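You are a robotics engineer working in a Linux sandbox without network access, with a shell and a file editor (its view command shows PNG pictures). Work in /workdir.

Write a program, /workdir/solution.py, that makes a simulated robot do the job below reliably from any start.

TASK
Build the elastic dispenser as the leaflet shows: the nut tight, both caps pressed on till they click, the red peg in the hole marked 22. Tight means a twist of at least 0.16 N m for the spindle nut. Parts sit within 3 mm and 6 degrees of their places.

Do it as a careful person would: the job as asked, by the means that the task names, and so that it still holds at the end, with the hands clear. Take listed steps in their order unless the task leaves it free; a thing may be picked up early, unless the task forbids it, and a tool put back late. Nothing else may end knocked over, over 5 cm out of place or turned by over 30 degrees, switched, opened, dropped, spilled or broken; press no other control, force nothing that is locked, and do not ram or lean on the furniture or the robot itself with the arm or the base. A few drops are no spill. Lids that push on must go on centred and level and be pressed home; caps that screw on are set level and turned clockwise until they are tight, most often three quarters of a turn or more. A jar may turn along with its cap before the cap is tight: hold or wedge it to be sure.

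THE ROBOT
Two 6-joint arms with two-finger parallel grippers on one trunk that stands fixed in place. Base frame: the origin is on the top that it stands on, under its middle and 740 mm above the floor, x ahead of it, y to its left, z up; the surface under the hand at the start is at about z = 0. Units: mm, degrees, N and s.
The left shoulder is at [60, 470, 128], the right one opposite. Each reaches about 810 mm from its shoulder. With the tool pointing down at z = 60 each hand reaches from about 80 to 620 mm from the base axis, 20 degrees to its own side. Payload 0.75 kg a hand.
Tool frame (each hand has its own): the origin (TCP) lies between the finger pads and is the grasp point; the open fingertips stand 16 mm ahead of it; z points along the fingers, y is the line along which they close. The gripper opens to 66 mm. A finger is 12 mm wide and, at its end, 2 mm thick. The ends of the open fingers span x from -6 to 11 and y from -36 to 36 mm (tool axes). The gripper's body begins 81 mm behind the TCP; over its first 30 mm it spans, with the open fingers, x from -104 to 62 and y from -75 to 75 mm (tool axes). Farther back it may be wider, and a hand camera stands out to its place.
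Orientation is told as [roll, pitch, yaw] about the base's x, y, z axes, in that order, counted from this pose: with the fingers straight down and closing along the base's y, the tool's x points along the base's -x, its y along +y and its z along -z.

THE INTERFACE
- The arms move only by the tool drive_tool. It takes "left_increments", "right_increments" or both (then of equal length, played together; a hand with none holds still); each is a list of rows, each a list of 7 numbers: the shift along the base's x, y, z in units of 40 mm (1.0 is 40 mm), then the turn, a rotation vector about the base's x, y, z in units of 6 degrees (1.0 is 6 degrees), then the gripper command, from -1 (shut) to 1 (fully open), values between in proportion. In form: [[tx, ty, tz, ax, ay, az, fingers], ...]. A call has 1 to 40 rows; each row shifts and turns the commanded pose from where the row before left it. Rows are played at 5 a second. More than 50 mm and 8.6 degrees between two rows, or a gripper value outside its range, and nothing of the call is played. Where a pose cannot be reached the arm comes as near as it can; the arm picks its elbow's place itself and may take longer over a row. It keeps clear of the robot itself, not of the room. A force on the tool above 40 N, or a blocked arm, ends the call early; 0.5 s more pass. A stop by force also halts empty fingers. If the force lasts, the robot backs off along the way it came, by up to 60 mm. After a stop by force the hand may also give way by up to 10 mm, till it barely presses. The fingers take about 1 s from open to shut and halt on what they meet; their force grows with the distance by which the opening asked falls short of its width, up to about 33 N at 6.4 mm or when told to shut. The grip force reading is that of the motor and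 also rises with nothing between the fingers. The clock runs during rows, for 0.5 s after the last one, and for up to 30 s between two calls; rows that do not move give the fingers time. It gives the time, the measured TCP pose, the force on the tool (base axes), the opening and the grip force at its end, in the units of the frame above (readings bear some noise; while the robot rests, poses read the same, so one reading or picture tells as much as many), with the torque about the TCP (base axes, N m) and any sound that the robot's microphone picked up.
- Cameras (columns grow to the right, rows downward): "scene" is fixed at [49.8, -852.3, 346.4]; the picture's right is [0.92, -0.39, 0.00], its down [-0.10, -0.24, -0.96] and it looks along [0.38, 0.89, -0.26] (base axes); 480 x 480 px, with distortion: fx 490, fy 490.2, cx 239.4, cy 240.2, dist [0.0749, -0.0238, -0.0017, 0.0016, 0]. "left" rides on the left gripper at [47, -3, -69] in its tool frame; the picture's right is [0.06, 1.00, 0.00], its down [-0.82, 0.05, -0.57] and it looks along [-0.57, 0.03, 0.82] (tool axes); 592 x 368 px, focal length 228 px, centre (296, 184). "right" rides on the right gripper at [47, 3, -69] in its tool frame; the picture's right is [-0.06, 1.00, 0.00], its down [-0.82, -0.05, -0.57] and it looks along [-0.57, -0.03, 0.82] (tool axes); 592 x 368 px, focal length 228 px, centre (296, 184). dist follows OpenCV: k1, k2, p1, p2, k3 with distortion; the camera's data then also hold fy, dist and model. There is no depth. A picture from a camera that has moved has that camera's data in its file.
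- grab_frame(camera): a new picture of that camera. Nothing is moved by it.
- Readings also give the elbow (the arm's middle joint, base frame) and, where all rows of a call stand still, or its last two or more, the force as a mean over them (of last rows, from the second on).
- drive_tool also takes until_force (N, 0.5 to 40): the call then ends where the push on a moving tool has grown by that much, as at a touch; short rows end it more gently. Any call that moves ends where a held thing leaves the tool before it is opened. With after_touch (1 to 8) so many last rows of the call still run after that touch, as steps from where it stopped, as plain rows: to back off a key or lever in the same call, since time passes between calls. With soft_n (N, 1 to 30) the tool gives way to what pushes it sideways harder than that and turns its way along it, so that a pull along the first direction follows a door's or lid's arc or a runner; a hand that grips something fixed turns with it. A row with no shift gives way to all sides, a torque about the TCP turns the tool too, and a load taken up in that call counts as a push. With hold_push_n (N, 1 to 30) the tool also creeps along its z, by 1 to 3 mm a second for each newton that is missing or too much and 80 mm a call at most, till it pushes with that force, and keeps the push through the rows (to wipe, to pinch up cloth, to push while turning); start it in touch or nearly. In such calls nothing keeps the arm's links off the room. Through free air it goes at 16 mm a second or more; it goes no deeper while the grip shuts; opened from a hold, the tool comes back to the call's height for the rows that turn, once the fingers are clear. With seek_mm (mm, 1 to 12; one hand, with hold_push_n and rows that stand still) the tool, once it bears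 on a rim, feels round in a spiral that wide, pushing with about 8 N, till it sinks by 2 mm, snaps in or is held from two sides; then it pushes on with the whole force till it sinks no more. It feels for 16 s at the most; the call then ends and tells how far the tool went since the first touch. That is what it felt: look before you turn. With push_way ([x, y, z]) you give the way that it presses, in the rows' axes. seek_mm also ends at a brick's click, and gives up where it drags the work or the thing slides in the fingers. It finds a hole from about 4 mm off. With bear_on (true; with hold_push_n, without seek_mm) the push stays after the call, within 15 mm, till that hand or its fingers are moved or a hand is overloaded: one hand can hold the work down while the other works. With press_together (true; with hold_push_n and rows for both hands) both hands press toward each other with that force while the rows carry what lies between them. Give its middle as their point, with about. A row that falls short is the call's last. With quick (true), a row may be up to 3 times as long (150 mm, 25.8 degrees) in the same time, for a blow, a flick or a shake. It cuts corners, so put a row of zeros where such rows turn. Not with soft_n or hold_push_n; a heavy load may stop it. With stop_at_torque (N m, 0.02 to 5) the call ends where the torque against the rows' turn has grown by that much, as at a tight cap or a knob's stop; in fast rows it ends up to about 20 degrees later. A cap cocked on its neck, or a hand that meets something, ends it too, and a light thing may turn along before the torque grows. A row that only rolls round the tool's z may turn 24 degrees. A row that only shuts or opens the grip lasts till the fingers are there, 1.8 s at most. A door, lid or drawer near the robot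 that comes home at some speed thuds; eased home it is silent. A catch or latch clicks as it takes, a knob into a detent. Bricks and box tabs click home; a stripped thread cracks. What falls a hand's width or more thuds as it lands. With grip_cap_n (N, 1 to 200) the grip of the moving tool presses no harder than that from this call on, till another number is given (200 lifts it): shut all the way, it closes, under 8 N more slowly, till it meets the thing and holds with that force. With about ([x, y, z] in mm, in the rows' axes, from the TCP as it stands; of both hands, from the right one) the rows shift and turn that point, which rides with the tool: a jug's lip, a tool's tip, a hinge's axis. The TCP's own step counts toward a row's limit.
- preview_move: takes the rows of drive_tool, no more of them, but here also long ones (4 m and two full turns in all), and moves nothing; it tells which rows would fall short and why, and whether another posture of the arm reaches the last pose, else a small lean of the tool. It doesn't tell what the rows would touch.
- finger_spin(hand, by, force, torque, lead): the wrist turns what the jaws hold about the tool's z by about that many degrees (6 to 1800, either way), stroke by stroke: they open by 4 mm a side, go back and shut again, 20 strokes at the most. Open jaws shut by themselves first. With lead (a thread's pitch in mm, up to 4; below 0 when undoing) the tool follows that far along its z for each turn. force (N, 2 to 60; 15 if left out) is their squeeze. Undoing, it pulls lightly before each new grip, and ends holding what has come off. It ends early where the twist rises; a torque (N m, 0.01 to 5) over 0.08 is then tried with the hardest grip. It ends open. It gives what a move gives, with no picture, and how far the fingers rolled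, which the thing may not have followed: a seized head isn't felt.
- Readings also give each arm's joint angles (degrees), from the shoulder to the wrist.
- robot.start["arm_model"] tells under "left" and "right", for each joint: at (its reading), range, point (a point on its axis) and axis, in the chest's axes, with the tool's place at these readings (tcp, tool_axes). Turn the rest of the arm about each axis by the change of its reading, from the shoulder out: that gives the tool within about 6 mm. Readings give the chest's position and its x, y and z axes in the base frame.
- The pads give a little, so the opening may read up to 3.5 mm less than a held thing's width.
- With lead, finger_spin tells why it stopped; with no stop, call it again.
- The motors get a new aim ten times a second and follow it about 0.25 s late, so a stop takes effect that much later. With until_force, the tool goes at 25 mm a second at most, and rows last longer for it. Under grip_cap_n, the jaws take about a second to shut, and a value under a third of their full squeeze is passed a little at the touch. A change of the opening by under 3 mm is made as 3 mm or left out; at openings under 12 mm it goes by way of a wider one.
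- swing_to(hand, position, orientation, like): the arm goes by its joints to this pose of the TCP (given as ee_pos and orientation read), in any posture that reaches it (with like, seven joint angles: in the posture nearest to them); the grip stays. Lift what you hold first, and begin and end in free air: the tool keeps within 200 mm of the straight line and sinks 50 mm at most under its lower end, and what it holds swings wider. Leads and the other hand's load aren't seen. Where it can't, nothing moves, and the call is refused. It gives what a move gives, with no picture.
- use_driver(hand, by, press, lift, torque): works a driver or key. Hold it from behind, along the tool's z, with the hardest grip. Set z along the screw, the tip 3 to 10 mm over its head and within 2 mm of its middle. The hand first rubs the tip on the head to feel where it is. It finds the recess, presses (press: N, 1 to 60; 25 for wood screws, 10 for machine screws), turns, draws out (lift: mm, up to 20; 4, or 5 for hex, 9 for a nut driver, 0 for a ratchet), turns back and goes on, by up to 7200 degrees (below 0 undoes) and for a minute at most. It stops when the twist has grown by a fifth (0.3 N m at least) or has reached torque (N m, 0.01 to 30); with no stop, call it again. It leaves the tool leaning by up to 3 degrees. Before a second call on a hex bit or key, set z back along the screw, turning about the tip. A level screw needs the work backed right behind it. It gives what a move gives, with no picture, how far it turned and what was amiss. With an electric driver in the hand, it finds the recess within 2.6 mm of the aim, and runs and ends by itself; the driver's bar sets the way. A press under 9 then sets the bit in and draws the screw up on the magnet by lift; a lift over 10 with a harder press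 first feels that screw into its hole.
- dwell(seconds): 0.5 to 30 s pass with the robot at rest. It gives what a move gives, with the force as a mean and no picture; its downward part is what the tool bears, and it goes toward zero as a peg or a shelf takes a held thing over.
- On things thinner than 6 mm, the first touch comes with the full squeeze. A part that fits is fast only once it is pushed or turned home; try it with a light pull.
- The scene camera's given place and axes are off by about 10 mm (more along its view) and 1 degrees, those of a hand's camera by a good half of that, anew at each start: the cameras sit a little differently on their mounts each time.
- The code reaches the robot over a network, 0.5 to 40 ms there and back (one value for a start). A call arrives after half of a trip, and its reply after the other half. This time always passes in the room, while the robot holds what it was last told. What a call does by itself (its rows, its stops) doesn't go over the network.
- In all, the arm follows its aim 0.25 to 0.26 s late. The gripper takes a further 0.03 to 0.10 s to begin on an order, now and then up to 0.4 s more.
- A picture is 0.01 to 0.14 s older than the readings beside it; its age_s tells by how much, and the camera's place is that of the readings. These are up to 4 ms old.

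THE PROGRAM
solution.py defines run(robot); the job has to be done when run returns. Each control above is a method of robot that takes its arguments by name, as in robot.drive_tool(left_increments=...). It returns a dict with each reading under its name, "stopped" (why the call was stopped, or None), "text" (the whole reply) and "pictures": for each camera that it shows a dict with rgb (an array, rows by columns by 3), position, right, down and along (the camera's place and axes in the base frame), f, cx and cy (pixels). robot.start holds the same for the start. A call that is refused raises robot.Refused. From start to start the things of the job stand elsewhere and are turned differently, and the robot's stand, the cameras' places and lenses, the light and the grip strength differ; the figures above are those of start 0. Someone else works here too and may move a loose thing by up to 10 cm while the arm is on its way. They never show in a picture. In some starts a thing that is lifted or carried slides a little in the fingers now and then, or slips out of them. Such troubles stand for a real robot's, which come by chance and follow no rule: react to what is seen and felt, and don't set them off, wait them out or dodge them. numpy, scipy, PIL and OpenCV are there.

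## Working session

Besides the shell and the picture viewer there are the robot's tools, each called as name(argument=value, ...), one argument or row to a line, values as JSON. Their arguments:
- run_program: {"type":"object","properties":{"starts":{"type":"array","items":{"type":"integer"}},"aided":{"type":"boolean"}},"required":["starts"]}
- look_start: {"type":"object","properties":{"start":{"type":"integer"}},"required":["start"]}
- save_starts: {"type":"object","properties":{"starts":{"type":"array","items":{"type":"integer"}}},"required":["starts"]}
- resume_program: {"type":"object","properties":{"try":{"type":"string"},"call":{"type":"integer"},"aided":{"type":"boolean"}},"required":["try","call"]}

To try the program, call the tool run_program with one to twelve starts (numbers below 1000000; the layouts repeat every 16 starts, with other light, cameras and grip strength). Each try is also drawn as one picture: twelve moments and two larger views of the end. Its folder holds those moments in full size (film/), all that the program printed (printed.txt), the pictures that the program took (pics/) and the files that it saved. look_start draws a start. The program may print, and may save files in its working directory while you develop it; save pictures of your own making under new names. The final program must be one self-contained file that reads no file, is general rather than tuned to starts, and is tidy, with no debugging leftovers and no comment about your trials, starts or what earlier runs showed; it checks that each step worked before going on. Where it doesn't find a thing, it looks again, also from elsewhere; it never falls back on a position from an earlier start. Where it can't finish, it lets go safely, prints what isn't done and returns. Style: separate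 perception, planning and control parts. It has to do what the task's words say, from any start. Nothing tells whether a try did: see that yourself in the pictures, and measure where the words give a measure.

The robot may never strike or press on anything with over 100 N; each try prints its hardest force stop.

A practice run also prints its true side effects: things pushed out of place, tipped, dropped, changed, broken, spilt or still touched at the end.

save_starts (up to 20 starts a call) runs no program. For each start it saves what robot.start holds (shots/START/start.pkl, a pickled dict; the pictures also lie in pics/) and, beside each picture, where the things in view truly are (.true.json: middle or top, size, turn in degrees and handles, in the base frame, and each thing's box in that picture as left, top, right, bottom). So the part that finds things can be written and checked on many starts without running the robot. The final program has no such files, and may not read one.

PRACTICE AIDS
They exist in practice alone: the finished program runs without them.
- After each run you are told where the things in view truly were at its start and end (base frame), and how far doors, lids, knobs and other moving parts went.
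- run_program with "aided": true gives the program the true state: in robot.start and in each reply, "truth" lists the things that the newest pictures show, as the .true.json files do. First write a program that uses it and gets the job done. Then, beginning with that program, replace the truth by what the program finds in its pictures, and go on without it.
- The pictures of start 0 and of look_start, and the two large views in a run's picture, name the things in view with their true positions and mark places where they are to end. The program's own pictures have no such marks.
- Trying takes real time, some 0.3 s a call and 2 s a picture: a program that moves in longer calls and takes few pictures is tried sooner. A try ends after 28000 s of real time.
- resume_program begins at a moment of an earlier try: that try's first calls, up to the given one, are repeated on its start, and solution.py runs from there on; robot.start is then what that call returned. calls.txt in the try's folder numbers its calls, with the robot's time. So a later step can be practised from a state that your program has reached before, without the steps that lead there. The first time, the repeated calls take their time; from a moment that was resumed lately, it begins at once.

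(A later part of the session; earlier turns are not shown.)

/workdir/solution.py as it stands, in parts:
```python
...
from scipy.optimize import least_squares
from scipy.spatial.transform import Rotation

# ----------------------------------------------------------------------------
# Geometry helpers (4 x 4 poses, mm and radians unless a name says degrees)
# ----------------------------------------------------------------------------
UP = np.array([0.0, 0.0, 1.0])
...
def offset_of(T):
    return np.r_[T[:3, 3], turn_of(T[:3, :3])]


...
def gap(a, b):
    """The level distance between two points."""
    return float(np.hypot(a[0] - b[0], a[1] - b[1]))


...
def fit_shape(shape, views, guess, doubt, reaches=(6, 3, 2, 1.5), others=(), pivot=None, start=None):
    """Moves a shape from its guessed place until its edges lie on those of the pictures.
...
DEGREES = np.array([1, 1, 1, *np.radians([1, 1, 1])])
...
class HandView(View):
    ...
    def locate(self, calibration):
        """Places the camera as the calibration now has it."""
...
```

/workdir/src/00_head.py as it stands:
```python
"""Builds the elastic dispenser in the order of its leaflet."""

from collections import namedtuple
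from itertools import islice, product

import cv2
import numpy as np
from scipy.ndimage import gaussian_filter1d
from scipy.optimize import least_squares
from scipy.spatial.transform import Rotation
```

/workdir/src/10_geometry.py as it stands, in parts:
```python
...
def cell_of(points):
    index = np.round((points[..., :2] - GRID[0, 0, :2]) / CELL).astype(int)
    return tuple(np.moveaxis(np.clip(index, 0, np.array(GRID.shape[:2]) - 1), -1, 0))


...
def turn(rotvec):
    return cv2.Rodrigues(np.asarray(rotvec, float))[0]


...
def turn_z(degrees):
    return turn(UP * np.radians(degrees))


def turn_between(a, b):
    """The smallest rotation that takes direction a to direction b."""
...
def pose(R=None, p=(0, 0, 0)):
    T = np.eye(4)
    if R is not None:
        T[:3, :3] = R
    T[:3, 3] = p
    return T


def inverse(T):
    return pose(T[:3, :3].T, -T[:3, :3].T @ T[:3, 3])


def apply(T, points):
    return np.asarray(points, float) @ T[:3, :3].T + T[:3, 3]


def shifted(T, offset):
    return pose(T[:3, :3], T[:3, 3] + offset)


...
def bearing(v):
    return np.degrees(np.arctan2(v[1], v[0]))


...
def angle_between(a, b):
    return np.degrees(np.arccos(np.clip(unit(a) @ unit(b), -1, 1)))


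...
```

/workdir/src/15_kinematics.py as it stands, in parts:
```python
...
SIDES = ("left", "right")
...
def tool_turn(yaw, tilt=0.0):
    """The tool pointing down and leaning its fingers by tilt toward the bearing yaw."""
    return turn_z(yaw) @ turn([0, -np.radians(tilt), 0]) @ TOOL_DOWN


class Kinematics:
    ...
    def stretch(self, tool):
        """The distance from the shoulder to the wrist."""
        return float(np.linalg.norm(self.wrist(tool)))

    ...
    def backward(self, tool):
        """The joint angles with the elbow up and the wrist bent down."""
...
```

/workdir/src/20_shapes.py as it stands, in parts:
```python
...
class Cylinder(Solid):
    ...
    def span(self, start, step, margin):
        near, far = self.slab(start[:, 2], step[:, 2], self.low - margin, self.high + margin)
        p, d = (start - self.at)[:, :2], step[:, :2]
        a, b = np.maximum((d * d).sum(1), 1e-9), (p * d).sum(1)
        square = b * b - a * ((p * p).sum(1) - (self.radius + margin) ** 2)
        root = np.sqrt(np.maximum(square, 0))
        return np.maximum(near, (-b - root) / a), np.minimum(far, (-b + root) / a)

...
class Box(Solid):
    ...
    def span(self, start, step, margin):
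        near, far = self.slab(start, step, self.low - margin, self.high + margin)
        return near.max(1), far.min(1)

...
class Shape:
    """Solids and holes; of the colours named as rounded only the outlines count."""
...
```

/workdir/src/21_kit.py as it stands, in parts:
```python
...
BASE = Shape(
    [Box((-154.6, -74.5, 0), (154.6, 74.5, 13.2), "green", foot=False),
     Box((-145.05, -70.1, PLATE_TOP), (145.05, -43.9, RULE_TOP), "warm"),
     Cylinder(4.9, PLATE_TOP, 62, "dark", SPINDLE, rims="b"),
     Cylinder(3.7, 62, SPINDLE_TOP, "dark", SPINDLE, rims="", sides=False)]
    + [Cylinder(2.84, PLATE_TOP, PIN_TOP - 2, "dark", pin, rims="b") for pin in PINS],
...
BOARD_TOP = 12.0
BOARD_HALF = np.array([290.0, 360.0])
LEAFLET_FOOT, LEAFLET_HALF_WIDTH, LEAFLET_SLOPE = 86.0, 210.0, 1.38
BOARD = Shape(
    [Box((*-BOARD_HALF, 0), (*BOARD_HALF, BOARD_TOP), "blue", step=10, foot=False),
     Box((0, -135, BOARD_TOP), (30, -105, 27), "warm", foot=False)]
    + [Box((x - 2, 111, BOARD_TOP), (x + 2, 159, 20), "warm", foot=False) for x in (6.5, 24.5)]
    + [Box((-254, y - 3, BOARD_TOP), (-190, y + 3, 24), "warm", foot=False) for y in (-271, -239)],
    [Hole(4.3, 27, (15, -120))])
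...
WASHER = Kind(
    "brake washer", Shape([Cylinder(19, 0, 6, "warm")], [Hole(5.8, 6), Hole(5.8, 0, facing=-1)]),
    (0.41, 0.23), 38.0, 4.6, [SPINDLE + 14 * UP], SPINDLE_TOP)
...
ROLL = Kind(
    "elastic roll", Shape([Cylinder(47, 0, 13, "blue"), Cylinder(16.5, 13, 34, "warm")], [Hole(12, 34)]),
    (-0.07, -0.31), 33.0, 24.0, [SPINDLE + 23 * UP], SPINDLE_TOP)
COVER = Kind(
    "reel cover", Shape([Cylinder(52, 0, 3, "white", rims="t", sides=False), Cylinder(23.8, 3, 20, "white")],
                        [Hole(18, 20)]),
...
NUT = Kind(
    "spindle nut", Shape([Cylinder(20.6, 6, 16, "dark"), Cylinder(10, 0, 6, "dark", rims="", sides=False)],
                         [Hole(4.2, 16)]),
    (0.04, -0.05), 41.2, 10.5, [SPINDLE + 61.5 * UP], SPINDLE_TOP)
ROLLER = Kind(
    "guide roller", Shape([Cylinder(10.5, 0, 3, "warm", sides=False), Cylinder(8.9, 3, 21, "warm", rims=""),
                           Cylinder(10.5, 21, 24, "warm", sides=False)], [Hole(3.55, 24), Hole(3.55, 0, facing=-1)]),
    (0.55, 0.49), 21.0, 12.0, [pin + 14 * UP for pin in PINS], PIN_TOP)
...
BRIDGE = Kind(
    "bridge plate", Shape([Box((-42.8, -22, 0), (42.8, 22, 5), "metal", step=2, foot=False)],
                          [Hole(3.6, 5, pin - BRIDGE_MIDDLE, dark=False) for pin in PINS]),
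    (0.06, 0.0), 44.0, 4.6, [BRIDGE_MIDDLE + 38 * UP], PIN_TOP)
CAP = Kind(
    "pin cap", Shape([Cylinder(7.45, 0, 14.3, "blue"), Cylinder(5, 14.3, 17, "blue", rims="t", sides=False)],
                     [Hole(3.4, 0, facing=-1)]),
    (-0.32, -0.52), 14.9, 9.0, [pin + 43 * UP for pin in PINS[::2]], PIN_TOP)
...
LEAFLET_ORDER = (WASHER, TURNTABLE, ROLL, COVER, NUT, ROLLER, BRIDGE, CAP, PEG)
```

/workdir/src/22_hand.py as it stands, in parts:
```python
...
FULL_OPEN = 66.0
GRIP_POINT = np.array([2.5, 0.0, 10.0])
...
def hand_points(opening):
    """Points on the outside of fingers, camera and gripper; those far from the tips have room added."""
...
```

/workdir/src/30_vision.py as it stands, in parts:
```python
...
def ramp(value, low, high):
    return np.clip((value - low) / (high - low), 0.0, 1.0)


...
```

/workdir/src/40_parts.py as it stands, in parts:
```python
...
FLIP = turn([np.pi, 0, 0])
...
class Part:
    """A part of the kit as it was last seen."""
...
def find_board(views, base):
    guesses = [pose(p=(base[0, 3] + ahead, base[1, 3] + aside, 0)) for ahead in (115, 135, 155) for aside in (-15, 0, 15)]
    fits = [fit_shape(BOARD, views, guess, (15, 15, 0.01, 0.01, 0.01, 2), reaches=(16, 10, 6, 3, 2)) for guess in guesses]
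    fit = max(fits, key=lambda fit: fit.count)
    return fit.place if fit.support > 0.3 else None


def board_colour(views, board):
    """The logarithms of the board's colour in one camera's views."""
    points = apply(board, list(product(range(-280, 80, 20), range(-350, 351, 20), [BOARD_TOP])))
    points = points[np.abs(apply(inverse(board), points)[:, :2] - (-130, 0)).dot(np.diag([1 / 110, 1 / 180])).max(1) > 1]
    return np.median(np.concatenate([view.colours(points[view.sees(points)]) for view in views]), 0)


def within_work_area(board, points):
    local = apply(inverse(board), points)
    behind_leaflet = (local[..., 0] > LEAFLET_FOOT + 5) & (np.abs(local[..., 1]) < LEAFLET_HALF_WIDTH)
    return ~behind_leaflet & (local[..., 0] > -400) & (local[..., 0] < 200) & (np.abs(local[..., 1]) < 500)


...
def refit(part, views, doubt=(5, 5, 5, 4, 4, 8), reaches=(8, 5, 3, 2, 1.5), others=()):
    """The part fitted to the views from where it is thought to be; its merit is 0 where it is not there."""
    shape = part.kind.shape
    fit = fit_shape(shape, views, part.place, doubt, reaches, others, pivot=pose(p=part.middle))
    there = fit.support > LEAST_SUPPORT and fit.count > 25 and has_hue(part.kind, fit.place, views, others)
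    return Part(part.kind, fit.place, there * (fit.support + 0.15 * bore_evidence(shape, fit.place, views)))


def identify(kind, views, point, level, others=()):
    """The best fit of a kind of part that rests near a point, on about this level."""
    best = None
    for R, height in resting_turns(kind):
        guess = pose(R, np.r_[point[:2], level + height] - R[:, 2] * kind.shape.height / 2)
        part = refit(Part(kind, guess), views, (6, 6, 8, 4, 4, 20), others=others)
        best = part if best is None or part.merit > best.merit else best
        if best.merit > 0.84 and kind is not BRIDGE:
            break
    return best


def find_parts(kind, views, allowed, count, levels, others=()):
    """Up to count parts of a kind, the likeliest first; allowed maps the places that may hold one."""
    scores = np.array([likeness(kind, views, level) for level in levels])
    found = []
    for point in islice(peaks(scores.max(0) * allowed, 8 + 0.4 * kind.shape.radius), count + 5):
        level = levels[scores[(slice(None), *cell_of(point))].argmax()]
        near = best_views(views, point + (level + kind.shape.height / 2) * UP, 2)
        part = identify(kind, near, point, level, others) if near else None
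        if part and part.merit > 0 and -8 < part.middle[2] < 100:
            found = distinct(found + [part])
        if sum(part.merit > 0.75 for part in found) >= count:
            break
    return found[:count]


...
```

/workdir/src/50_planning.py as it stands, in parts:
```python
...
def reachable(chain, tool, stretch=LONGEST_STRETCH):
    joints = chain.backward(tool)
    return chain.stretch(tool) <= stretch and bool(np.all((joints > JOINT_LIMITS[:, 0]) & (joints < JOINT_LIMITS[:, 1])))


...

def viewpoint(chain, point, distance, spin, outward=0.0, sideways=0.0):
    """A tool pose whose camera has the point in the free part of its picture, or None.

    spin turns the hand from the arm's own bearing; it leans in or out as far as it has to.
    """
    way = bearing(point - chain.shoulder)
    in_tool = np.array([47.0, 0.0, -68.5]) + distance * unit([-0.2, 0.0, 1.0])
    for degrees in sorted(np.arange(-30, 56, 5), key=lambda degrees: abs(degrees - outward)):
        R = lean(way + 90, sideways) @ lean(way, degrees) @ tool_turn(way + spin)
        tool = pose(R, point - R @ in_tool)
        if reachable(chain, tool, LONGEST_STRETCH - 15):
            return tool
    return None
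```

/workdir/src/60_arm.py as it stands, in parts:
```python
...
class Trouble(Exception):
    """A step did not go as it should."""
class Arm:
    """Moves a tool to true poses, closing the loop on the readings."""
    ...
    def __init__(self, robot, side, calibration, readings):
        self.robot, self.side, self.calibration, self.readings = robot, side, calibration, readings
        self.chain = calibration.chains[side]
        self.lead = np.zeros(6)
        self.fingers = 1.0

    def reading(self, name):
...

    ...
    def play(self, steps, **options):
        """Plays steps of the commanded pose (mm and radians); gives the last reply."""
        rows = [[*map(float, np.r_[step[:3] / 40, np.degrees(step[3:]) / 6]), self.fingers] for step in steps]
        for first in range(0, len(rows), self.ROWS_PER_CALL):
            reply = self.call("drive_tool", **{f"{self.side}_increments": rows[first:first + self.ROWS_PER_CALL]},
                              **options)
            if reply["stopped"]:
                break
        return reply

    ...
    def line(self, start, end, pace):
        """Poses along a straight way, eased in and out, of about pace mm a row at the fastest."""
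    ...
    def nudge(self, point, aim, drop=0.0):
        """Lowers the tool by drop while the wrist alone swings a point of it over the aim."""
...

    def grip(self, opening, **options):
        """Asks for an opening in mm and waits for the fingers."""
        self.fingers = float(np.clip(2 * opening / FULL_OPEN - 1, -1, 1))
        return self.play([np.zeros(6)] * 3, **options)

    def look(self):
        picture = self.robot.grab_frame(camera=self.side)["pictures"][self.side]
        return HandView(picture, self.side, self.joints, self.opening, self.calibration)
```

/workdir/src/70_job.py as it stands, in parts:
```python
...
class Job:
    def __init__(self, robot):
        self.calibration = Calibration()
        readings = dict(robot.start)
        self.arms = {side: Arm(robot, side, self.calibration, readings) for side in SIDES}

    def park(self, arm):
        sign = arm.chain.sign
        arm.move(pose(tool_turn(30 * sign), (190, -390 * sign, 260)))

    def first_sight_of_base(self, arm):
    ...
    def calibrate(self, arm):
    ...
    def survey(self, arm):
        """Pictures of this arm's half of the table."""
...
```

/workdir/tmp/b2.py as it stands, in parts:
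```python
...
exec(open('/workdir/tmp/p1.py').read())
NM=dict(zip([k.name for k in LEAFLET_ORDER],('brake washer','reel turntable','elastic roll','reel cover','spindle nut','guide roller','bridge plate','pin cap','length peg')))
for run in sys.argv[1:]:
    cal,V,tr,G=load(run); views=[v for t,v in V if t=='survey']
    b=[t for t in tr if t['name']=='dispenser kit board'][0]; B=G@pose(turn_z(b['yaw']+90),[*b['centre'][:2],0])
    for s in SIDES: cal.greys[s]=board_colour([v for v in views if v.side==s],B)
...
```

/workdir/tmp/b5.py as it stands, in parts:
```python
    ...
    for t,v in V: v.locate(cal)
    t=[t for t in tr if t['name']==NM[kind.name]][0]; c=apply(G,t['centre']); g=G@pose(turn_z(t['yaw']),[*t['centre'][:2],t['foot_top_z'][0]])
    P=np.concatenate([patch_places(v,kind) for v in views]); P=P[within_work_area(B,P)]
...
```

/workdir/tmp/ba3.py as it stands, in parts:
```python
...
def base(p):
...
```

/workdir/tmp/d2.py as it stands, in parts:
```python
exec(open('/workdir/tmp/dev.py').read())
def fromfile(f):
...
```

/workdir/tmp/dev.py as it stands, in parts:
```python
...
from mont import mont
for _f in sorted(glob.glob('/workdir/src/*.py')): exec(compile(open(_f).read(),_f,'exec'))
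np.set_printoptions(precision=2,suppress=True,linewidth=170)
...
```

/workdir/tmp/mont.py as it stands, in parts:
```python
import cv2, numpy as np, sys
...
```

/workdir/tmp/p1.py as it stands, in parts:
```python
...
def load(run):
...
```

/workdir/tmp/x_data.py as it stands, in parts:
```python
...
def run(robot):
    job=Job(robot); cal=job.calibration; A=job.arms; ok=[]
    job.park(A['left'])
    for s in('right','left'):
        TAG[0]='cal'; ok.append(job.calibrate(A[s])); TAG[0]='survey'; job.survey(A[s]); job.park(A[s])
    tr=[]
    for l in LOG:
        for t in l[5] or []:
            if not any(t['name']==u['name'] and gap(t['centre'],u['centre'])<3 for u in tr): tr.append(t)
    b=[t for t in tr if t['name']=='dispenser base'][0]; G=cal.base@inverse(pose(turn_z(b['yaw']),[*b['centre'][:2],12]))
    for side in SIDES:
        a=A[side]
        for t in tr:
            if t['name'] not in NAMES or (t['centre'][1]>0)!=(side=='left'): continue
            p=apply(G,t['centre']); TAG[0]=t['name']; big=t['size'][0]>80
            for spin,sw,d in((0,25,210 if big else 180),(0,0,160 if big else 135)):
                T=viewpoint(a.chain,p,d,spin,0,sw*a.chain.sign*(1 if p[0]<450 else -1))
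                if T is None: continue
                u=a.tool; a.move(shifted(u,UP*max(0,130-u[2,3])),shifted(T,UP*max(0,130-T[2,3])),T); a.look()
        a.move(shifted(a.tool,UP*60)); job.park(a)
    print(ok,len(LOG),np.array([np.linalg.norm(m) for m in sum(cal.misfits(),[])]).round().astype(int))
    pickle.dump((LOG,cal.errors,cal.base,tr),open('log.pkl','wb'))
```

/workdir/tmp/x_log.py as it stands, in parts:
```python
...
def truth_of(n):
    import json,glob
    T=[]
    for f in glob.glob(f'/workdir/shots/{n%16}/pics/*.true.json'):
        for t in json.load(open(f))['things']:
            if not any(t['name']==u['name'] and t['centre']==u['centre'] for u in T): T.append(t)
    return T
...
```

```bash
cd /workdir; export OMP_NUM_THREADS=1 OPENBLAS_NUM_THREADS=1
python - <<'E'
s=open('src/40_parts.py').read()
s=s.replace("if sum(part.merit > 0.75 for part in found) >= count:","if sum(part.merit > 0.85 for part in found) >= count:")
s=s.replace('''        best = part if best is None or part.merit > best.merit else best
''','''        part.merit *= 1.0 if part.lean < 30 else 0.92
        best = part if best is None or part.merit > best.merit else best
''')
open('src/40_parts.py','w').write(s)
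s=open('src/50_planning.py').read()
s+='''

CLUTTER = 40.0
ROBOT_FEET = (((0, 0), 75), ((40, 470), 125), ((40, -470), 125))


def stamp(heights, shape, place):
    """Raises a map of heights to the top of a shape."""
    corners = apply(place, shape.corners)
    (x0, y0), (x1, y1) = cell_of(corners.min(0) - 3), cell_of(corners.max(0) + 3)
    window, to_shape = heights[x0:x1 + 1, y0:y1 + 1], inverse(place)
    start = apply(to_shape, GRID[x0:x1 + 1, y0:y1 + 1].reshape(-1, 3) + 400 * UP)
    for solid in shape.solids:
        near, far = solid.span(start, np.tile(-to_shape[:3, 2], (len(start), 1)), 0.3)
        np.maximum(window, np.where(near < far, 400 - near, 0).reshape(window.shape), out=window)


def widened(heights, margin):
    size = 2 * int(round(margin / CELL)) + 1
    return cv2.dilate(heights, cv2.getStructuringElement(cv2.MORPH_ELLIPSE, (size, size)))


class Terrain:
    """The heights of all that stands on the table, for a hand that comes from above.

    Beside the board other things may lie, except close to a part of the kit.
    """

    def __init__(self, board, things, bare=()):
        local = apply(inverse(board), GRID)
        heights = np.full(GRID.shape[:2], CLUTTER, np.float32)
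        for part in bare:
            heights[np.linalg.norm(GRID - part.middle * (1, 1, 0), axis=2) < part.kind.width / 2 + 34] = 0
        self.inset = (BOARD_HALF - np.abs(local[..., :2])).min(2)
        heights[self.inset > 0] = BOARD_TOP
        leaflet = (local[..., 0] > LEAFLET_FOOT - 4) & (np.abs(local[..., 1]) < LEAFLET_HALF_WIDTH + 4)
        heights[leaflet] = 20 + LEAFLET_SLOPE * (local[leaflet, 0] - LEAFLET_FOOT + 4)
        for at, radius in ROBOT_FEET:
            heights[np.linalg.norm(GRID[..., :2] - at, axis=2) < radius] = 110
        for shape, place in [(Shape(BOARD.solids[1:]), board), *things]:
            stamp(heights, shape, place)
        self.heights = heights
        self.tight, self.loose, self.wide = (widened(heights, margin) for margin in (2, 6, 14))

    def rises(self, points):
        """How far points have to rise to clear the things, with three side margins."""
        cells = cell_of(points)
        return np.array([(heights[cells] - points[:, 2]).max() for heights in (self.tight, self.loose, self.wide)])

    def free_spots(self, radius):
        """Places on the board where a part of this radius can be set down."""
        free = (widened(self.heights * (self.inset > 0), radius + 8) < BOARD_TOP + 1) & (self.inset > min(radius, 14) + 8)
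        free &= (widened(self.heights * (GRID[..., 0] < 150), radius + 8) < 100)
        return GRID[::6, ::6][free[::6, ::6]] + BOARD_TOP * UP


# A way to move a part: the arm, the tool's pose for the pick, the part's poses of which one is
# to be reached, and whether those are its seat.
Move = namedtuple("Move", "cost side pick targets final")
TILTS = (0, 8, 16, 24, 32, 40, 45, 50, -10, -20, -30, -35, -40)
YAWS = range(0, 360, 10)
TIP_CLEARANCE = 2.0


def pick_opening(kind):
    return min(kind.width + 16, FULL_OPEN)


def release_opening(kind):
    return kind.width + 9


def posture_cost(chain, tool):
    """Grows as the arm nears the ends of its reach; infinite beyond them."""
    if not (reachable(chain, tool, 596) and reachable(chain, shifted(tool, 45 * UP), 603)):
        return np.inf
    joints = chain.backward(tool)
    excess = np.array([chain.stretch(tool) - 545, -20 - joints[1], 45 - joints[4], joints[4] - 105, abs(joints[5]) - 125])
    return (np.maximum(excess, 0) / (30, 12, 15, 10, 40)).dot(np.maximum(excess, 0) / (30, 12, 15, 10, 40)) \\
        + abs(joints[5]) / 400 + abs(joints[3]) / 80 + (angle_between(tool[:3, 2], -UP) / 22) ** 2


def placing_cost(chain, tool, checks, slack):
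    """The cost of a tool pose, and how far it has to be raised to clear the (terrain, points) checks."""
    cost = posture_cost(chain, tool)
    if cost == np.inf:
        return cost, 0.0
    tight, loose, wide = np.max([terrain.rises(apply(tool, points)) for terrain, points in checks], 0) + TIP_CLEARANCE
    rise = max(tight, 0.0)
    crowding = 1.2 * ramp(loose - rise, 0, 6) + 0.5 * ramp(wide - rise, 0, 10)
    return (cost + 0.3 * rise + crowding if rise <= slack else np.inf), rise


def squared_to(tool, part):
    """The part's pose in the tool's frame; a round part is turned to share the fingers' closing line."""
    held = inverse(tool) @ part.place
    if part.kind is not BRIDGE:
        held[:3, :3] = held[:3, :3] @ turn_z(bearing(held[1, :3]) - 90)
    return held


class Planner:
    """Chooses arm and grip for a part, and a place in between where one grip cannot do it."""

    def __init__(self, chains, terrain):
        """terrain(part) gives the Terrain with that part added, or without it for None."""
        self.chains, self.terrain, self.bare = chains, terrain, terrain(None)
        self.hands = {}

    def hand(self, opening):
        if opening not in self.hands:
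            self.hands[opening] = hand_points(opening)
        return self.hands[opening]

    def picks(self, part, side):
        """For each angle between tool and part, the cheapest pick as (cost, tool)."""
        kind, axis = part.kind, part.place[:3, 2]
        standing = abs(axis[2]) > 0.7
        level = turn_between(UP, axis * np.sign(axis[2])) if standing else np.eye(3)
        along = bearing(part.place[:3, 0] if standing else axis)
        checks = [(self.terrain(part), self.hand(pick_opening(kind))), (self.bare, self.hand(kind.width))]
        groups = [YAWS] if standing and kind is not BRIDGE else [[along], [along + 180]]
        for tilt, yaws in product(TILTS, groups):
            options = []
            for yaw in yaws:
                R = level @ tool_turn(yaw, tilt)
                tool = pose(R, apply(part.place, kind.grip * UP) - R @ GRIP_POINT)
                cost, rise = placing_cost(self.chains[side], tool, checks, 5.0)
                options.append((cost, shifted(tool, rise * UP)))
            cost, tool = min(options, key=lambda option: option[0])
            if cost < np.inf:
                yield cost, tool

    def put(self, kind, side, held, targets, steepest=90.0):
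        """The cheapest of the part's target poses as (cost, pose), raised as the hand needs it."""
        checks = [(self.bare, self.hand(release_opening(kind))), (self.bare, self.hand(kind.width))]
        best = (np.inf, None)
        for extra, target in targets:
            tool = target @ inverse(held)
            if angle_between(tool[:3, 2], -UP) <= steepest:
                cost, rise = placing_cost(self.chains[side], tool, checks, 5.0)
                best = min(best, (cost + extra, shifted(target, rise * UP)), key=lambda option: option[0])
        return best

    def move(self, part, picks, targets, final):
        """The cheapest Move from (side, cost, tool) picks to (extra cost, pose) targets, or None."""
        best = None
        for side, cost, tool in sorted(picks, key=lambda pick: pick[1]):
            if best is None or cost < best.cost:
                cost += self.put(part.kind, side, squared_to(tool, part), targets,
                                 steepest_at_seat(part.kind) if final else 90.0)[0]
                if cost < (best.cost if best else np.inf):
                    best = Move(cost, side, tool, targets, final)
        return best

    def all_picks(self, part):
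        return [(side, *pick) for side in SIDES for pick in self.picks(part, side)]

    def plan(self, part, seat):
        """The next Move on the part's way to its seat, or None."""
        picks = self.all_picks(part)
        seated = [(0.0, seat @ pose(turn_z(yaw))) for yaw in ((0,) if part.kind is BRIDGE else YAWS)]
        best = self.move(part, picks, seated, True)
        if best is not None and best.cost < 6:
            return best
        relays = [self.relay(part, picks, spot, seated) for spot in self.relay_spots(part, seat)]
        return min(filter(None, [best] + relays), key=lambda move: move.cost, default=None)

    def relay_spots(self, part, seat):
        """A few free places, spread out, near both the part's arm and the seat's."""
        spots = self.bare.free_spots(part.kind.shape.radius)
        shoulders = [min((chain.shoulder for chain in self.chains.values()), key=lambda shoulder: gap(shoulder, point))
                     for point in (part.middle, seat[:3, 3])]
        strain = sum(np.maximum(np.linalg.norm((spots - shoulder)[:, :2], axis=1) - 450, 0) for shoulder in shoulders)
        room = distance_transform_edt(self.bare.heights < BOARD_TOP + 1, CELL)[cell_of(spots)]
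        chosen = []
        for spot in spots[np.argsort(strain - 1.5 * np.minimum(room, 90) + 0.05 * np.linalg.norm(spots - part.middle, axis=1))]:
            if len(chosen) < 5 and all(gap(spot, other) > 45 for other in chosen):
                chosen.append(spot)
        return chosen

    def relay(self, part, picks, spot, seated):
        """The Move that sets the part down at a spot, a quarter turn nearer to upright if it isn't."""
        kind = part.kind
        rest = 90.0 if part.lean > 135 else 0.0
        slants = (0, 10, 20) if kind in (CAP, ROLLER) and part.lean > 45 else (0,)
        targets = []
        for yaw, slant, way in product(YAWS, slants, (1, -1) if slants[-1] or rest else (1,)):
            R = turn_z(yaw) @ turn([0, way * np.radians(rest + slant), 0])
            corners = kind.shape.corners @ R.T
            middle = R[:, 2] * kind.shape.height / 2
            targets.append((slant / 8, pose(R, spot - np.r_[middle[:2], corners[:, 2].min()])))
        move = self.move(part, picks, targets, False)
        if move is None or rest:
            return move
        there = Part(kind, self.put(kind, move.side, squared_to(move.pick, part), targets)[1])
        there.place = pose(turn_z(bearing(there.place[:3, 1]) - 90), spot)
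        onward = self.move(there, self.all_picks(there), seated, True)
        return onward and move._replace(cost=move.cost + onward.cost + 3)


def steepest_at_seat(kind):
    """How far the tool may lean at the seat: the nut is spun about it, and a cap is pressed along it."""
    return 4.0 if kind is NUT else 26.0 if kind is CAP else 55.0
'''
open('src/50_planning.py','w').write(s)
s=open('src/00_head.py').read()
s=s.replace('import gaussian_filter1d','import distance_transform_edt, gaussian_filter1d')
open('src/00_head.py','w').write(s)
E
cat > tmp/pl1.py <<'E'
exec(open('/workdir/tmp/dev.py').read())
NM=dict(zip(('brake washer','reel turntable','elastic roll','reel cover','spindle nut','guide roller','bridge plate','pin cap','length peg'),LEAFLET_ORDER))
def truth_of(n):
    T=[]
    for f in glob.glob(f'/workdir/shots/{n%16}/pics/*.true.json'):
        for t in json.load(open(f))['things']:
            if not any(t['name']==u['name'] and t['centre']==u['centre'] for u in T): T.append(t)
    return T
chains={s:Kinematics(s) for s in SIDES}
for n in map(int,sys.argv[1:]):
    tr=truth_of(n); g=lambda nm:[t for t in tr if t['name']==nm][0]
    b=g('dispenser kit board'); board=pose(turn_z(b['yaw']+90),[*b['centre'][:2],0]); b=g('dispenser base'); base=pose(turn_z(b['yaw']),[*b['centre'][:2],12])
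    loose=[]
    for t in tr:
        if t['name'] in NM:
            k=NM[t['name']]; R=turn_z(t['yaw'])@(FLIP if t['tilt']>90 else np.eye(3))
            loose.append(Part(k,pose(R,np.array(t['centre'])-R[:,2]*k.shape.height/2*1.0)))
            if t['tilt']<3: loose[-1].place[2,3]=t['foot_top_z'][0]
    fitted=[]; print(n,'base',b['centre'],b['yaw'],len(loose),end=': ')
    for kind in LEAFLET_ORDER:
        for seat in kind.seats:
            c=[p for p in loose if p.kind is kind]
            if not c: print('MISSING',kind.name,end='; '); continue
            part=c[0]; loose.remove(part); S=base@pose(p=seat)
            for step in range(4):
                t0=time.time()
                terrain=lambda p:Terrain(board,[(BASE,base)]+[(q.kind.shape,q.place) for q in loose+fitted+([p] if p else [])],loose+[part])
                P=Planner(chains,terrain); m=P.plan(part,S)
                if m is None: print(kind.name.split()[-1],'NONE',end='; '); break
                held=squared_to(m.pick,part); c,put=P.put(kind,m.side,held,m.targets); T=put@inverse(held)
                print(f"{kind.name.split()[-1][:4]}{'' if m.final else '*'+str(put[:2,3].round().astype(int))} {m.side[0]} {angle_between(m.pick[:3,2],-UP):.0f}/{angle_between(T[:3,2],-UP):.0f} c{m.cost:.1f}"+(f" {time.time()-t0:.0f}s" if time.time()-t0>3 else ''),end='; ')
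                if m.final: break
                part=Part(kind,put)
                if part.lean>60: 
                    R=turn_z(bearing(put[:3,2]))@turn([0,np.pi/2,0]); part=Part(kind,pose(R,np.r_[part.middle[:2],12+kind.shape.radius]-R[:,2]*kind.shape.height/2))
                else: part=Part(kind,pose(turn_z(bearing(put[:3,0])),np.r_[part.middle[:2],12]))
            fitted.append(Part(kind,S))
    print()
E
python tmp/pl1.py 0 1 2 3 4 5 6 7 & python tmp/pl1.py 8 9 10 11 12 13 14 15 > tmp/o2; wait; cat tmp/o2
```

```text
0 base [354.0, 21.0, 49.0] -90.0 12: wash l 0/0 c1.9; turn l 0/0 c2.2; roll l 8/8 c1.3; cove*[212 -36] r 0/0 c5.3 10s; cove l 0/0 c1.0; nut*[236   0] r 0/0 c4.1 8s; nut l 0/0 c0.5; roll r 0/0 c1.3; roll l 16/16 c3.4; roll r 0/0 c1.1; plat r 0/0 c2.1; cap r 0/0 c2.5; cap r 0/0 c2.2; peg l 16/16 c2.4; 
1 base [360.0, 30.0, 49.0] -90.0 12: wash l 0/0 c1.9; turn l 0/0 c2.2; roll l 0/0 c2.2; cove*[224   0] r 0/0 c4.8 10s; cove l 0/0 c1.0; nut*[236   0] r 0/0 c4.2 9s; nut l 0/0 c0.5; roll r 10/10 c5.3; roll r 8/8 c3.1; roll r 16/16 c3.6; plat r 0/0 c2.9; cap r 8/8 c2.5; cap NONE; peg l 8/8 c1.8; 
2 base [352.0, -3.0, 49.0] -88.0 12: wash l 8/8 c2.6; turn l 0/0 c1.2; roll l 0/0 c2.2; cove r 24/24 c4.6; nut*[236   0] r 0/0 c4.2 9s; nut l 0/0 c0.6; roll l 24/24 c3.6; roll r 16/16 c4.1; roll r 8/8 c1.3; plat r 0/0 c2.4; cap r 0/0 c2.2; cap r 0/0 c2.8; peg r 0/0 c0.5; 
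3 base [360.0, 80.0, 49.0] -90.0 12: wash l 0/0 c1.9; turn l 0/0 c2.2; roll l 0/0 c2.2; cove*[224   0] r 0/0 c4.8 12s; cove l 0/0 c1.0; nut*[236   0] r 0/0 c4.6 10s; nut l 0/0 c0.5; roll l 0/0 c1.1; roll l 8/8 c1.7; roll l 24/24 c4.0; plat r 8/8 c3.5; cap r 16/16 c3.7; cap r 8/8 c2.5; peg l 0/0 c0.7; 
4 base [336.0, 47.0, 49.0] -73.0 12: wash l 0/0 c1.4; turn l 0/0 c1.0; roll l 0/0 c2.2; cove*[224 -60] r 0/0 c5.3 8s; cove l 8/8 c1.3; nut*[224   0] r 0/0 c4.3 12s; nut l 0/0 c0.5; roll r 8/8 c1.6; roll l 16/16 c2.8; roll r 8/8 c1.3; plat r 8/8 c3.1; cap NONE; cap r 0/0 c2.2; peg l 8/8 c1.3; 
5 base [347.0, -75.0, 49.0] -90.0 12: wash l 8/8 c3.2; turn l 8/8 c2.5; roll l 8/8 c2.5; cove r 8/8 c1.7; nut*[224   0] r 0/0 c5.4 12s; nut l 0/0 c1.5; roll r 16/16 c3.2; roll r 0/0 c1.1; roll r 8/8 c1.4; plat r 0/0 c2.9; cap r 0/0 c2.2; cap r 0/0 c2.2; peg r 0/0 c0.6; 
6 base [355.0, 30.0, 49.0] -91.0 12: wash l 0/0 c1.9; turn l 8/8 c1.6; roll l 0/0 c2.2; cove*[212 -36] r 0/0 c5.3 10s; cove l 0/0 c1.0; nut*[236  36] r 0/0 c4.1 11s; nut l 0/0 c0.5; roll l 16/16 c2.8; roll r 8/8 c2.3; roll r 16/16 c2.4; plat r 0/0 c2.4; cap r 8/8 c2.5; cap r 0/0 c2.2; peg r 0/0 c0.7; 
7 base [329.0, 16.0, 49.0] 91.0 12: wash l 16/16 c3.8; turn l 16/16 c4.0; roll l 16/16 c4.0; cove r 0/0 c1.0; nut r 0/0 c0.5; roll l 0/0 c1.0; roll l 0/0 c1.1; roll r 24/24 c4.9; plat r 20/20 c5.6; cap r 16/16 c4.0; cap*[212   0] r 0/0 c6.0 11s; cap l 0/0 c2.2; peg r 24/24 c4.7; 
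8 base [360.0, -20.0, 49.0] -90.0 12: wash l 8/8 c2.6; turn l 0/0 c2.2; roll l 0/0 c2.2; cove r 24/24 c4.2; nut*[236   0] r 0/0 c4.2 9s; nut l 0/0 c0.5; roll l 16/16 c3.4; roll l 24/24 c5.6; roll r 8/8 c1.6; plat r 0/0 c2.4; cap r 0/0 c2.2; cap r 0/0 c2.9; peg r 16/16 c2.1; 
9 base [352.0, 53.0, 49.0] -86.0 12: wash l 0/0 c2.0; turn l 0/0 c1.2; roll l 0/0 c2.2; cove*[224 -48] r 0/0 c4.9 7s; cove l 0/0 c1.1; nut*[236   0] r 0/0 c4.2 9s; nut l 0/0 c0.5; roll l 16/16 c2.4; roll l 16/16 c2.6; roll r 8/8 c2.0; plat r 8/8 c2.9; cap r 8/8 c2.9; cap r 0/0 c2.2; peg r 8/8 c0.8; 
10 base [359.0, 20.0, 49.0] -89.0 12: wash l 0/0 c1.9; turn l 8/8 c1.6; roll l 0/0 c2.2; cove*[224   0] r 0/0 c4.8 10s; cove l 0/0 c1.0; nut*[236  36] r 0/0 c4.2 9s; nut l 0/0 c0.5; roll l 16/16 c3.0; roll r 0/0 c1.1; roll r 8/8 c2.0; plat r 0/0 c2.1; cap r 8/8 c2.5; cap r 0/0 c2.2; peg r 16/16 c1.6; 
11 base [351.0, -25.0, 49.0] -91.0 12: wash l 8/8 c2.6; turn l 8/8 c1.3; roll l 0/0 c2.2; cove r 16/16 c3.5; nut*[224   0] r 0/0 c4.2 11s; nut l 0/0 c0.5; roll l 16/16 c3.1; roll r 0/0 c1.3; roll r 16/16 c2.5; plat r 0/0 c2.4; cap r 0/0 c2.2; cap r 0/0 c2.2; peg r 8/8 c0.9; 
12 base [360.0, 30.0, 49.0] -90.0 12: wash l 0/0 c1.9; turn l 0/0 c2.2; roll l 0/0 c2.2; cove*[224   0] r 0/0 c4.8 11s; cove l 0/0 c1.0; nut*[236   0] r 0/0 c4.2 11s; nut l 0/0 c0.5; roll l 16/16 c2.8; roll r 0/0 c1.2; roll r 16/16 c4.2; plat r 0/0 c2.9; cap r 8/8 c3.0; cap r 0/0 c2.2; peg l 8/8 c1.5; 
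13 base [360.0, -20.0, 49.0] -90.0 12: wash l 8/8 c2.6; turn l 0/0 c2.2; roll l 0/0 c2.2; cove r 24/24 c4.1; nut*[236   0] r 0/0 c4.2 9s; nut l 0/0 c0.5; roll r 8/8 c2.0; roll r 16/16 c2.8; roll*[236 -84] l 24/24 c7.5 15s; roll r 0/0 c1.0; plat r 0/0 c2.4; cap r 0/0 c2.2; cap r 0/0 c2.2; peg r 0/0 c0.5; 
14 base [360.0, 30.0, 49.0] -90.0 12: wash l 0/0 c1.9; turn l 0/0 c2.2; roll l 0/0 c2.2; cove*[224   0] r 0/0 c4.8 12s; cove l 0/0 c1.0; nut*[236   0] r 0/0 c4.2 10s; nut l 0/0 c0.5; roll l 8/8 c1.9; roll l 24/24 c3.5; roll r 16/16 c2.8; plat r 0/0 c2.9; cap r 8/8 c2.7; cap r 0/0 c2.2; peg r 0/0 c0.5; 
15 base [356.0, -30.0, 49.0] -91.0 12: wash l 8/8 c3.0; turn l 0/0 c2.2; roll l 0/0 c2.2; cove r 16/16 c3.6; nut*[236   0] r 0/0 c4.2 14s; nut l 0/0 c0.5; roll l 16/16 c3.8; roll r 0/0 c1.1; roll r 8/8 c1.9; plat r 0/0 c2.2; cap r 0/0 c3.5; cap r 0/0 c2.2; peg r 0/0 c0.5; 
```

```bash
cd /workdir; export OMP_NUM_THREADS=1 OPENBLAS_NUM_THREADS=1
cat > build.py <<'E'
import glob,sys,re
final='--final' in sys.argv
parts=[open(f).read().rstrip('\n') for f in sorted(glob.glob('/workdir/src/*.py'))]
text='\n\n\n'.join(parts)+'\n'
text=text.replace('import Rotation\n\n\n#','import Rotation\n\n#')
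if final: text=''.join(l for l in text.splitlines(True) if not l.rstrip().endswith('#D'))
for extra in sys.argv[1:]:
    if not extra.startswith('--'): text+='\n\n'+open(extra).read()
compile(text,'solution.py','exec')
open('/workdir/solution.py','w').write(text)
E
python - <<'E'
s=open('src/60_arm.py').read()
s=s.replace('''    def grip(self, opening, **options):''','''    def travel(self, target, terrain, load=()):
        """Goes up, across and down to a pose, clear of the terrain with the hand and its load."""
        points = np.concatenate([hand_points(max(self.opening, self.asked))[::2], np.reshape(load, (-1, 3))])
        start = self.tool
        low = min(start[2, 3], target[2, 3])
        way = [start] + self.line(start, target, 14.0)
        clear = max(tool[2, 3] + terrain.rises(apply(tool, points))[2] for tool in way) + 16
        level = max(clear, low)
        stations = [shifted(tool, (level - tool[2, 3]) * UP) for tool in (start, target) if tool[2, 3] < level - 3]
        self.move(*stations, target)

    def lower(self, point, aim, step=4.0):
        """Brings a point of the tool down on a plumb line to the aim; tells whether it got there."""
        stalls = 0
        for _ in range(60):
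            height = apply(self.tool, point)[2] - aim[2]
            if height < 0.7 or stalls == 3:
                break
            drop = min(step, height + 0.3)
            self.nudge(point, aim, drop)
            sunk = height - (apply(self.tool, point)[2] - aim[2])
            stalls = stalls + 1 if sunk < 0.25 * drop else 0
            note(f"  lower {(apply(self.tool, point) - aim).round(1)} F{self.reading('contact_force').round()}", 2)  #D
        return height < 0.7

    def grip(self, opening, **options):''')
s=s.replace('''        self.fingers = float(np.clip(2 * opening / FULL_OPEN - 1, -1, 1))
''','''        self.asked = float(np.clip(opening, 0, FULL_OPEN))
''').replace('''        self.fingers = 1.0
''','''        self.asked = FULL_OPEN
''').replace('''np.degrees(step[3:]) / 6]), self.fingers] for step in steps]''','''np.degrees(step[3:]) / 6]), 2 * self.asked / FULL_OPEN - 1]
                for step in steps]''')
open('src/60_arm.py','w').write(s)
s=open('src/70_job.py').read()
s=s.replace('''        self.arms = {side: Arm(robot, side, self.calibration, readings) for side in SIDES}
''','''        self.arms = {side: Arm(robot, side, self.calibration, readings) for side in SIDES}
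        self.board, self.loose, self.fitted, self.working = None, [], [], None
''')
s+='''
    def get_ready(self):
        self.park(self.arms["left"])
        views = []
        for side in ("right", "left"):
            arm = self.arms[side]
            if not self.calibrate(arm):
                raise Trouble("calibration failed")
            views += self.survey(arm)
            self.park(arm)
        for view in views:
            view.locate(self.calibration)
        self.base = self.calibration.base
        self.board = find_board(views, self.base)
        for side in SIDES:
            self.calibration.greys[side][:] = board_colour([view for view in views if view.side == side], self.board)
        self.take_stock(views)

    def things(self, without=None):
        """All that stands on the board, as (shape, place)."""
        return [(BASE, self.base)] + [(part.kind.shape, part.place) for part in self.loose + self.fitted
                                      if part is not without]

    def terrain(self, without=None, added=None):
        things = self.things(without) + ([(added.kind.shape, added.place)] if added else [])
        return Terrain(self.board, things, self.loose)

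    def take_stock(self, views):
        self.loose = []
        for kind in sorted(LEAFLET_ORDER, key=lambda kind: -kind.shape.radius):
            count = len(kind.seats) - sum(part.kind is kind for part in self.fitted)
            taken = np.zeros(GRID.shape[:2], np.float32)
            for part in self.loose + self.fitted:
                stamp(taken, part.kind.shape, part.place)
            allowed = within_work_area(self.board, GRID) & (taken == 0)
            levels = (BOARD_TOP, BOARD_TOP + 10) if kind in (WASHER, BRIDGE) else (BOARD_TOP, 0.0)
            if count:
                self.loose += find_parts(kind, views, allowed, count, levels, self.things())
        note("stock " + " ".join(f"{show(p)}" for p in self.loose), 1)  #D

    def use(self, side):
        """The arm of this side, with the other one out of its way."""
        if self.working not in (None, side):
            other = self.arms[self.working]
            other.travel(parking(other.chain), self.terrain())
        self.working = side
        return self.arms[side]

    def close_looks(self, point, size):
        """Two pictures of a point from different sides, by the arm that is nearer."""
        side = min(SIDES, key=lambda side: gap(point, self.arms[side].chain.shoulder) - 60 * (side == self.working))
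        arm, terrain, views = self.use(side), self.terrain(), []
        arm.grip(FULL_OPEN)
        for spin, sideways in ((0, 22), (0, -12), (0, -25), (60, 10), (-60, -10), (0, 0)):
            tool = viewpoint(arm.chain, point, 160 + 0.8 * size, spin, 0, sideways * arm.chain.sign)
            if len(views) < 2 and tool is not None and terrain.rises(apply(tool, hand_points(FULL_OPEN)))[2] < -12:
                arm.travel(tool, terrain)
                views.append(arm.look())
        return views

    def inspect(self, part):
        """Looks at a part from near by and brings its place up to date."""
        views = self.close_looks(part.middle, part.kind.shape.radius)
        others = self.things(part)
        level = apply(part.place, part.kind.shape.corners)[:, 2].min()
        seen = refit(part, views, others=others)
        if seen.merit < 0.85:
            seen = max(seen, identify(part.kind, views, part.middle, level, others), key=lambda seen: seen.merit)
        note(f"inspect {show(seen)}", 1)  #D
        if seen.merit == 0:
            raise Trouble(f"the {part.kind.name} is not where it was")
        part.place = seen.place

    def pick(self, arm, part, tool):
        """Takes a part with the tool at this pose; gives its pose in the tool's frame."""
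        kind, held = part.kind, inverse(tool) @ part.place
        arm.asked = pick_opening(kind)
        top = apply(part.place, kind.shape.corners)[:, 2].max()
        above = top + 10 - apply(tool, GRIP_POINT)[2] + 8
        arm.travel(shifted(tool, (above + 12) * UP), self.terrain())
        arm.move(shifted(tool, above * UP), pace=8)
        seen = refit(part, [arm.look()], (4, 4, 1, 1, 1, 3), others=self.things(part))
        note(f"above {show(seen)} moved {(seen.middle - part.middle).round(1)} arm {(arm.tool - tool)[:3, 3].round(1)}", 1)  #D
        if seen.merit == 0:
            raise Trouble(f"the {kind.name} is not where it was")
        tool = shifted(tool, seen.middle - part.middle)
        part.place = seen.place
        arm.lower(GRIP_POINT, apply(tool, GRIP_POINT), 6.0)
        note(f"at grasp {(arm.tool - tool)[:3, 3].round(1)}", 1)  #D
        held = squared_to(arm.tool, part)
        arm.grip(0, grip_cap_n=200)
        note(f"width {arm.opening} force {arm.reading('finger_force')}", 1)  #D
        if not -5 < arm.opening - kind.width < 2:
            raise Trouble(f"the fingers missed the {kind.name}")
        arm.move(shifted(arm.tool, 25 * UP), pace=10)
        return centred(held, kind)

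    def sight(self, arm, part, held, seat):
        """From one picture: the part's pose in the fingers, and where its seat is for this arm."""
        view, kind = arm.look(), part.kind
        fit = fit_shape(kind.shape, [view], view.tool @ held, (2, 0.3, 1.5, 0.6, 3, 0.6), (10, 6, 3, 2, 1.5),
                        pivot=view.tool @ pose(p=GRIP_POINT))
        others = [(kind.shape, fit.place)] + self.things(part)[1:]
        base = fit_shape(BASE, [view], self.base, (1.5, 1.5, 1, 0.15, 0.15, 0.3), (6, 3, 2, 1.5), others,
                         pivot=self.base @ pose(p=seat))
        note(f"sight held s{fit.support:.2f} n{fit.count} d{(offset_of(inverse(view.tool) @ fit.place @ inverse(held)) / DEGREES)[4:5].round(1)}{(inverse(view.tool) @ fit.place - held)[:3, 3].round(1)} base s{base.support:.2f} n{base.count} d{(apply(base.place, seat) - apply(self.base, seat)).round(1)}", 1)  #D
        keep(view, [(kind.shape, fit.place), (BASE, base.place)], "sight")  #D
        return inverse(view.tool) @ fit.place, base.place if base.support > 0.5 and base.count > 40 else self.base

    def insert(self, arm, part, held, move, seat):
        kind = part.kind
        planner = Planner(self.calibration.chains, lambda added: self.terrain(part, added))
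        _, target = planner.put(kind, arm.side, held, move.targets, steepest_at_seat(kind))
        over = kind.entry - seat[2] + 9
        arm.travel(shifted(target, (over + 12) * UP) @ inverse(held), planner.bare, apply(held, kind.shape.corners))
        arm.move(shifted(target, (over + 3) * UP) @ inverse(held), pace=6)
        held, base = self.sight(arm, part, held, seat)
        aim = apply(base, seat)
        foot = held[:3, 3]
        note(f"hover {(apply(arm.tool, foot) - aim).round(1)} lean {angle_between((arm.tool @ held)[:3, 2], UP):.1f}", 1)  #D
        checkpoint(self, "hover " + kind.name, side=arm.side, part=part, held=held, aim=aim, seat=seat)  #D
        self.descend(arm, part, held, aim, seat)

    def descend(self, arm, part, held, aim, seat):
        kind, foot = part.kind, held[:3, 3]
        entered = arm.lower(foot, aim + max(kind.entry - seat[2] - 7, 0) * UP, 3.5)
        note(f"entered {entered} {(apply(arm.tool, foot) - aim).round(1)} F{arm.reading('contact_force').round()}", 1)  #D
        if entered:
            done = arm.lower(foot, aim, 7.0)
            note(f"down {done} {(apply(arm.tool, foot) - aim).round(1)} F{arm.reading('contact_force').round()}", 1)  #D
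        if kind is NUT:
            checkpoint(self, "nut on", side=arm.side, part=part, held=held, aim=aim, seat=seat)  #D
        if kind is CAP:
            checkpoint(self, "cap on", side=arm.side, part=part, held=held, aim=aim, seat=seat)  #D
        arm.grip(release_opening(kind))
        arm.move(shifted(arm.tool, (kind.shape.height + 15) * UP), pace=10)

    def set_down(self, arm, part, held, move):
        kind = part.kind
        planner = Planner(self.calibration.chains, lambda added: self.terrain(part, added))
        _, target = planner.put(kind, arm.side, held, move.targets)
        tool = target @ inverse(held)
        arm.travel(shifted(tool, 25 * UP), planner.bare, apply(held, kind.shape.corners))
        arm.lower(GRIP_POINT, apply(tool, GRIP_POINT), 6.0)
        part.place = arm.tool @ held
        arm.grip(release_opening(kind))
        arm.move(shifted(arm.tool, (kind.shape.height + 15) * UP), pace=10)

    def fit_part(self, kind, seat):
        for _ in range(4):
            goal = self.base @ pose(p=seat)
            part = min((part for part in self.loose if part.kind is kind), key=lambda part: gap(part.middle, goal[:3, 3]))
            self.inspect(part)
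            move = Planner(self.calibration.chains, lambda added: self.terrain(part, added)).plan(part, goal)
            if move is None:
                raise Trouble(f"no way to move the {kind.name}")
            note(f"plan {move.side} final {move.final} tilt {angle_between(move.pick[:3, 2], -UP):.0f} cost {move.cost:.1f}", 1)  #D
            arm = self.use(move.side)
            held = self.pick(arm, part, move.pick)
            if move.final:
                self.insert(arm, part, held, move, seat)
                self.loose.remove(part)
                self.fitted.append(Part(kind, goal))
                return
            self.set_down(arm, part, held, move)

    def assemble(self):
        for kind, seat in [(kind, seat) for kind in LEAFLET_ORDER for seat in kind.seats][len(self.fitted):]:
            checkpoint(self, kind.name)  #D
            self.fit_part(kind, seat)
'''
s=s.replace('''    def park(self, arm):
        sign = arm.chain.sign
        arm.move(pose(tool_turn(30 * sign), (190, -390 * sign, 260)))
''','''    def park(self, arm):
        arm.move(parking(arm.chain))
''')
open('src/70_job.py','w').write(s)
s=open('src/50_planning.py').read()
s=s.replace('''def viewpoint(''','''def parking(chain):
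    return pose(tool_turn(30 * chain.sign), (190, -390 * chain.sign, 260))


def viewpoint(''')
s=s.replace('''class Planner:''','''def centred(held, kind):
    """A part's pose in the tool's frame once the fingers have shut on it."""
    square = turn_between(held[:3, 1], (0, np.sign(held[1, 1]), 0)) @ held[:3, :3]
    return pose(square, apply(held, kind.grip * UP) * (1, 0, 1) - kind.grip * square[:, 2])


class Planner:''')
open('src/50_planning.py','w').write(s)
E
cat > tmp/dbg.py <<'E'
import pickle,os,time,copyreg,traceback
np.set_printoptions(precision=1,suppress=True,linewidth=200)
DBG=dict(calls=0,level=1,log=None,kept=0,robot=None,t0=time.process_time(),stop=None)
class Spy:
    def __init__(s,r): s._r=r; s.start=r.start; s.Refused=r.Refused; s.truth={}; s.last=None
    def __getattr__(s,n):
        f=getattr(s._r,n)
        def g(**k):
            DBG['calls']+=1; r=f(**k); s.last=r
            if r.get('truth'): s.truth=r['truth']
            t=r.get('text','')
            snd=[l for l in t.splitlines() if 'sound' in l.lower() or 'heard' in l.lower()]
            if r.get('stopped') or snd: note(f"   !{n} {str(r.get('stopped'))[:110]} {snd}",1)
            return r
        return g
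def note(t,level=1):
    if DBG['log'] is None: DBG['log']=open('dbg.txt','w')
    DBG['log'].write(f"{DBG['calls']} {t}\n"); DBG['log'].flush()
    if level<=0: print(t)
def show(p): return f"{p.kind.name.split()[-1]}{p.middle.round().astype(int)}t{p.lean:.0f}m{p.merit:.2f}"
def keep(view,items,tag):
    DBG['kept']+=1
    pickle.dump((dict((k,view.picture[k]) for k in('rgb','f','cx','cy')),view.side,view.joints,view.opening,[(SHAPES.index(s),T) for s,T in items]),open(f"k{DBG['calls']:04d}_{tag}.pkl",'wb'))
SHAPES=[k.shape for k in LEAFLET_ORDER]+[BASE,BOARD]
class P_(pickle.Pickler):
    def persistent_id(s,o):
        if isinstance(o,Spy): return 'robot'
        if isinstance(o,Kind): return 'k%d'%[k.name for k in LEAFLET_ORDER].index(o.name)
        if isinstance(o,type) and o.__name__ in globals() and globals()[o.__name__] is o and o.__module__==Job.__module__: return 'c'+o.__name__
class U_(pickle.Unpickler):
    def persistent_load(s,i): return DBG['robot'] if i=='robot' else LEAFLET_ORDER[int(i[1:])] if i[0]=='k' else globals()[i[1:]]
def checkpoint(job,tag,**extra):
    note(f"== {tag}  clock {job.arms['left'].readings.get('clock')} cpu {time.process_time()-DBG['t0']:.0f}",1)
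    rd=job.arms['left'].readings
    for k in ('pictures','truth','text'): rd.pop(k,None)
    P_(open(f"cp{DBG['calls']:04d}.pkl",'wb')).dump((job,extra,DBG['calls']))
    if DBG['stop'] and tag.startswith(DBG['stop']): raise SystemExit
def restore(robot,path):
    DBG['robot']=Spy(robot); job,extra,calls=U_(open(path,'rb')).load(); DBG['calls']=calls
    return job,extra
E
cat > tmp/r0.py <<'E'
def run(robot):
    DBG['robot']=robot=Spy(robot); job=Job(robot); DBG['stop']='nut on'
    try:
        job.get_ready(); job.assemble()
    except SystemExit: pass
    except Exception: note(traceback.format_exc(),0)
E
python build.py tmp/dbg.py tmp/r0.py
```

```text
(no output)
```

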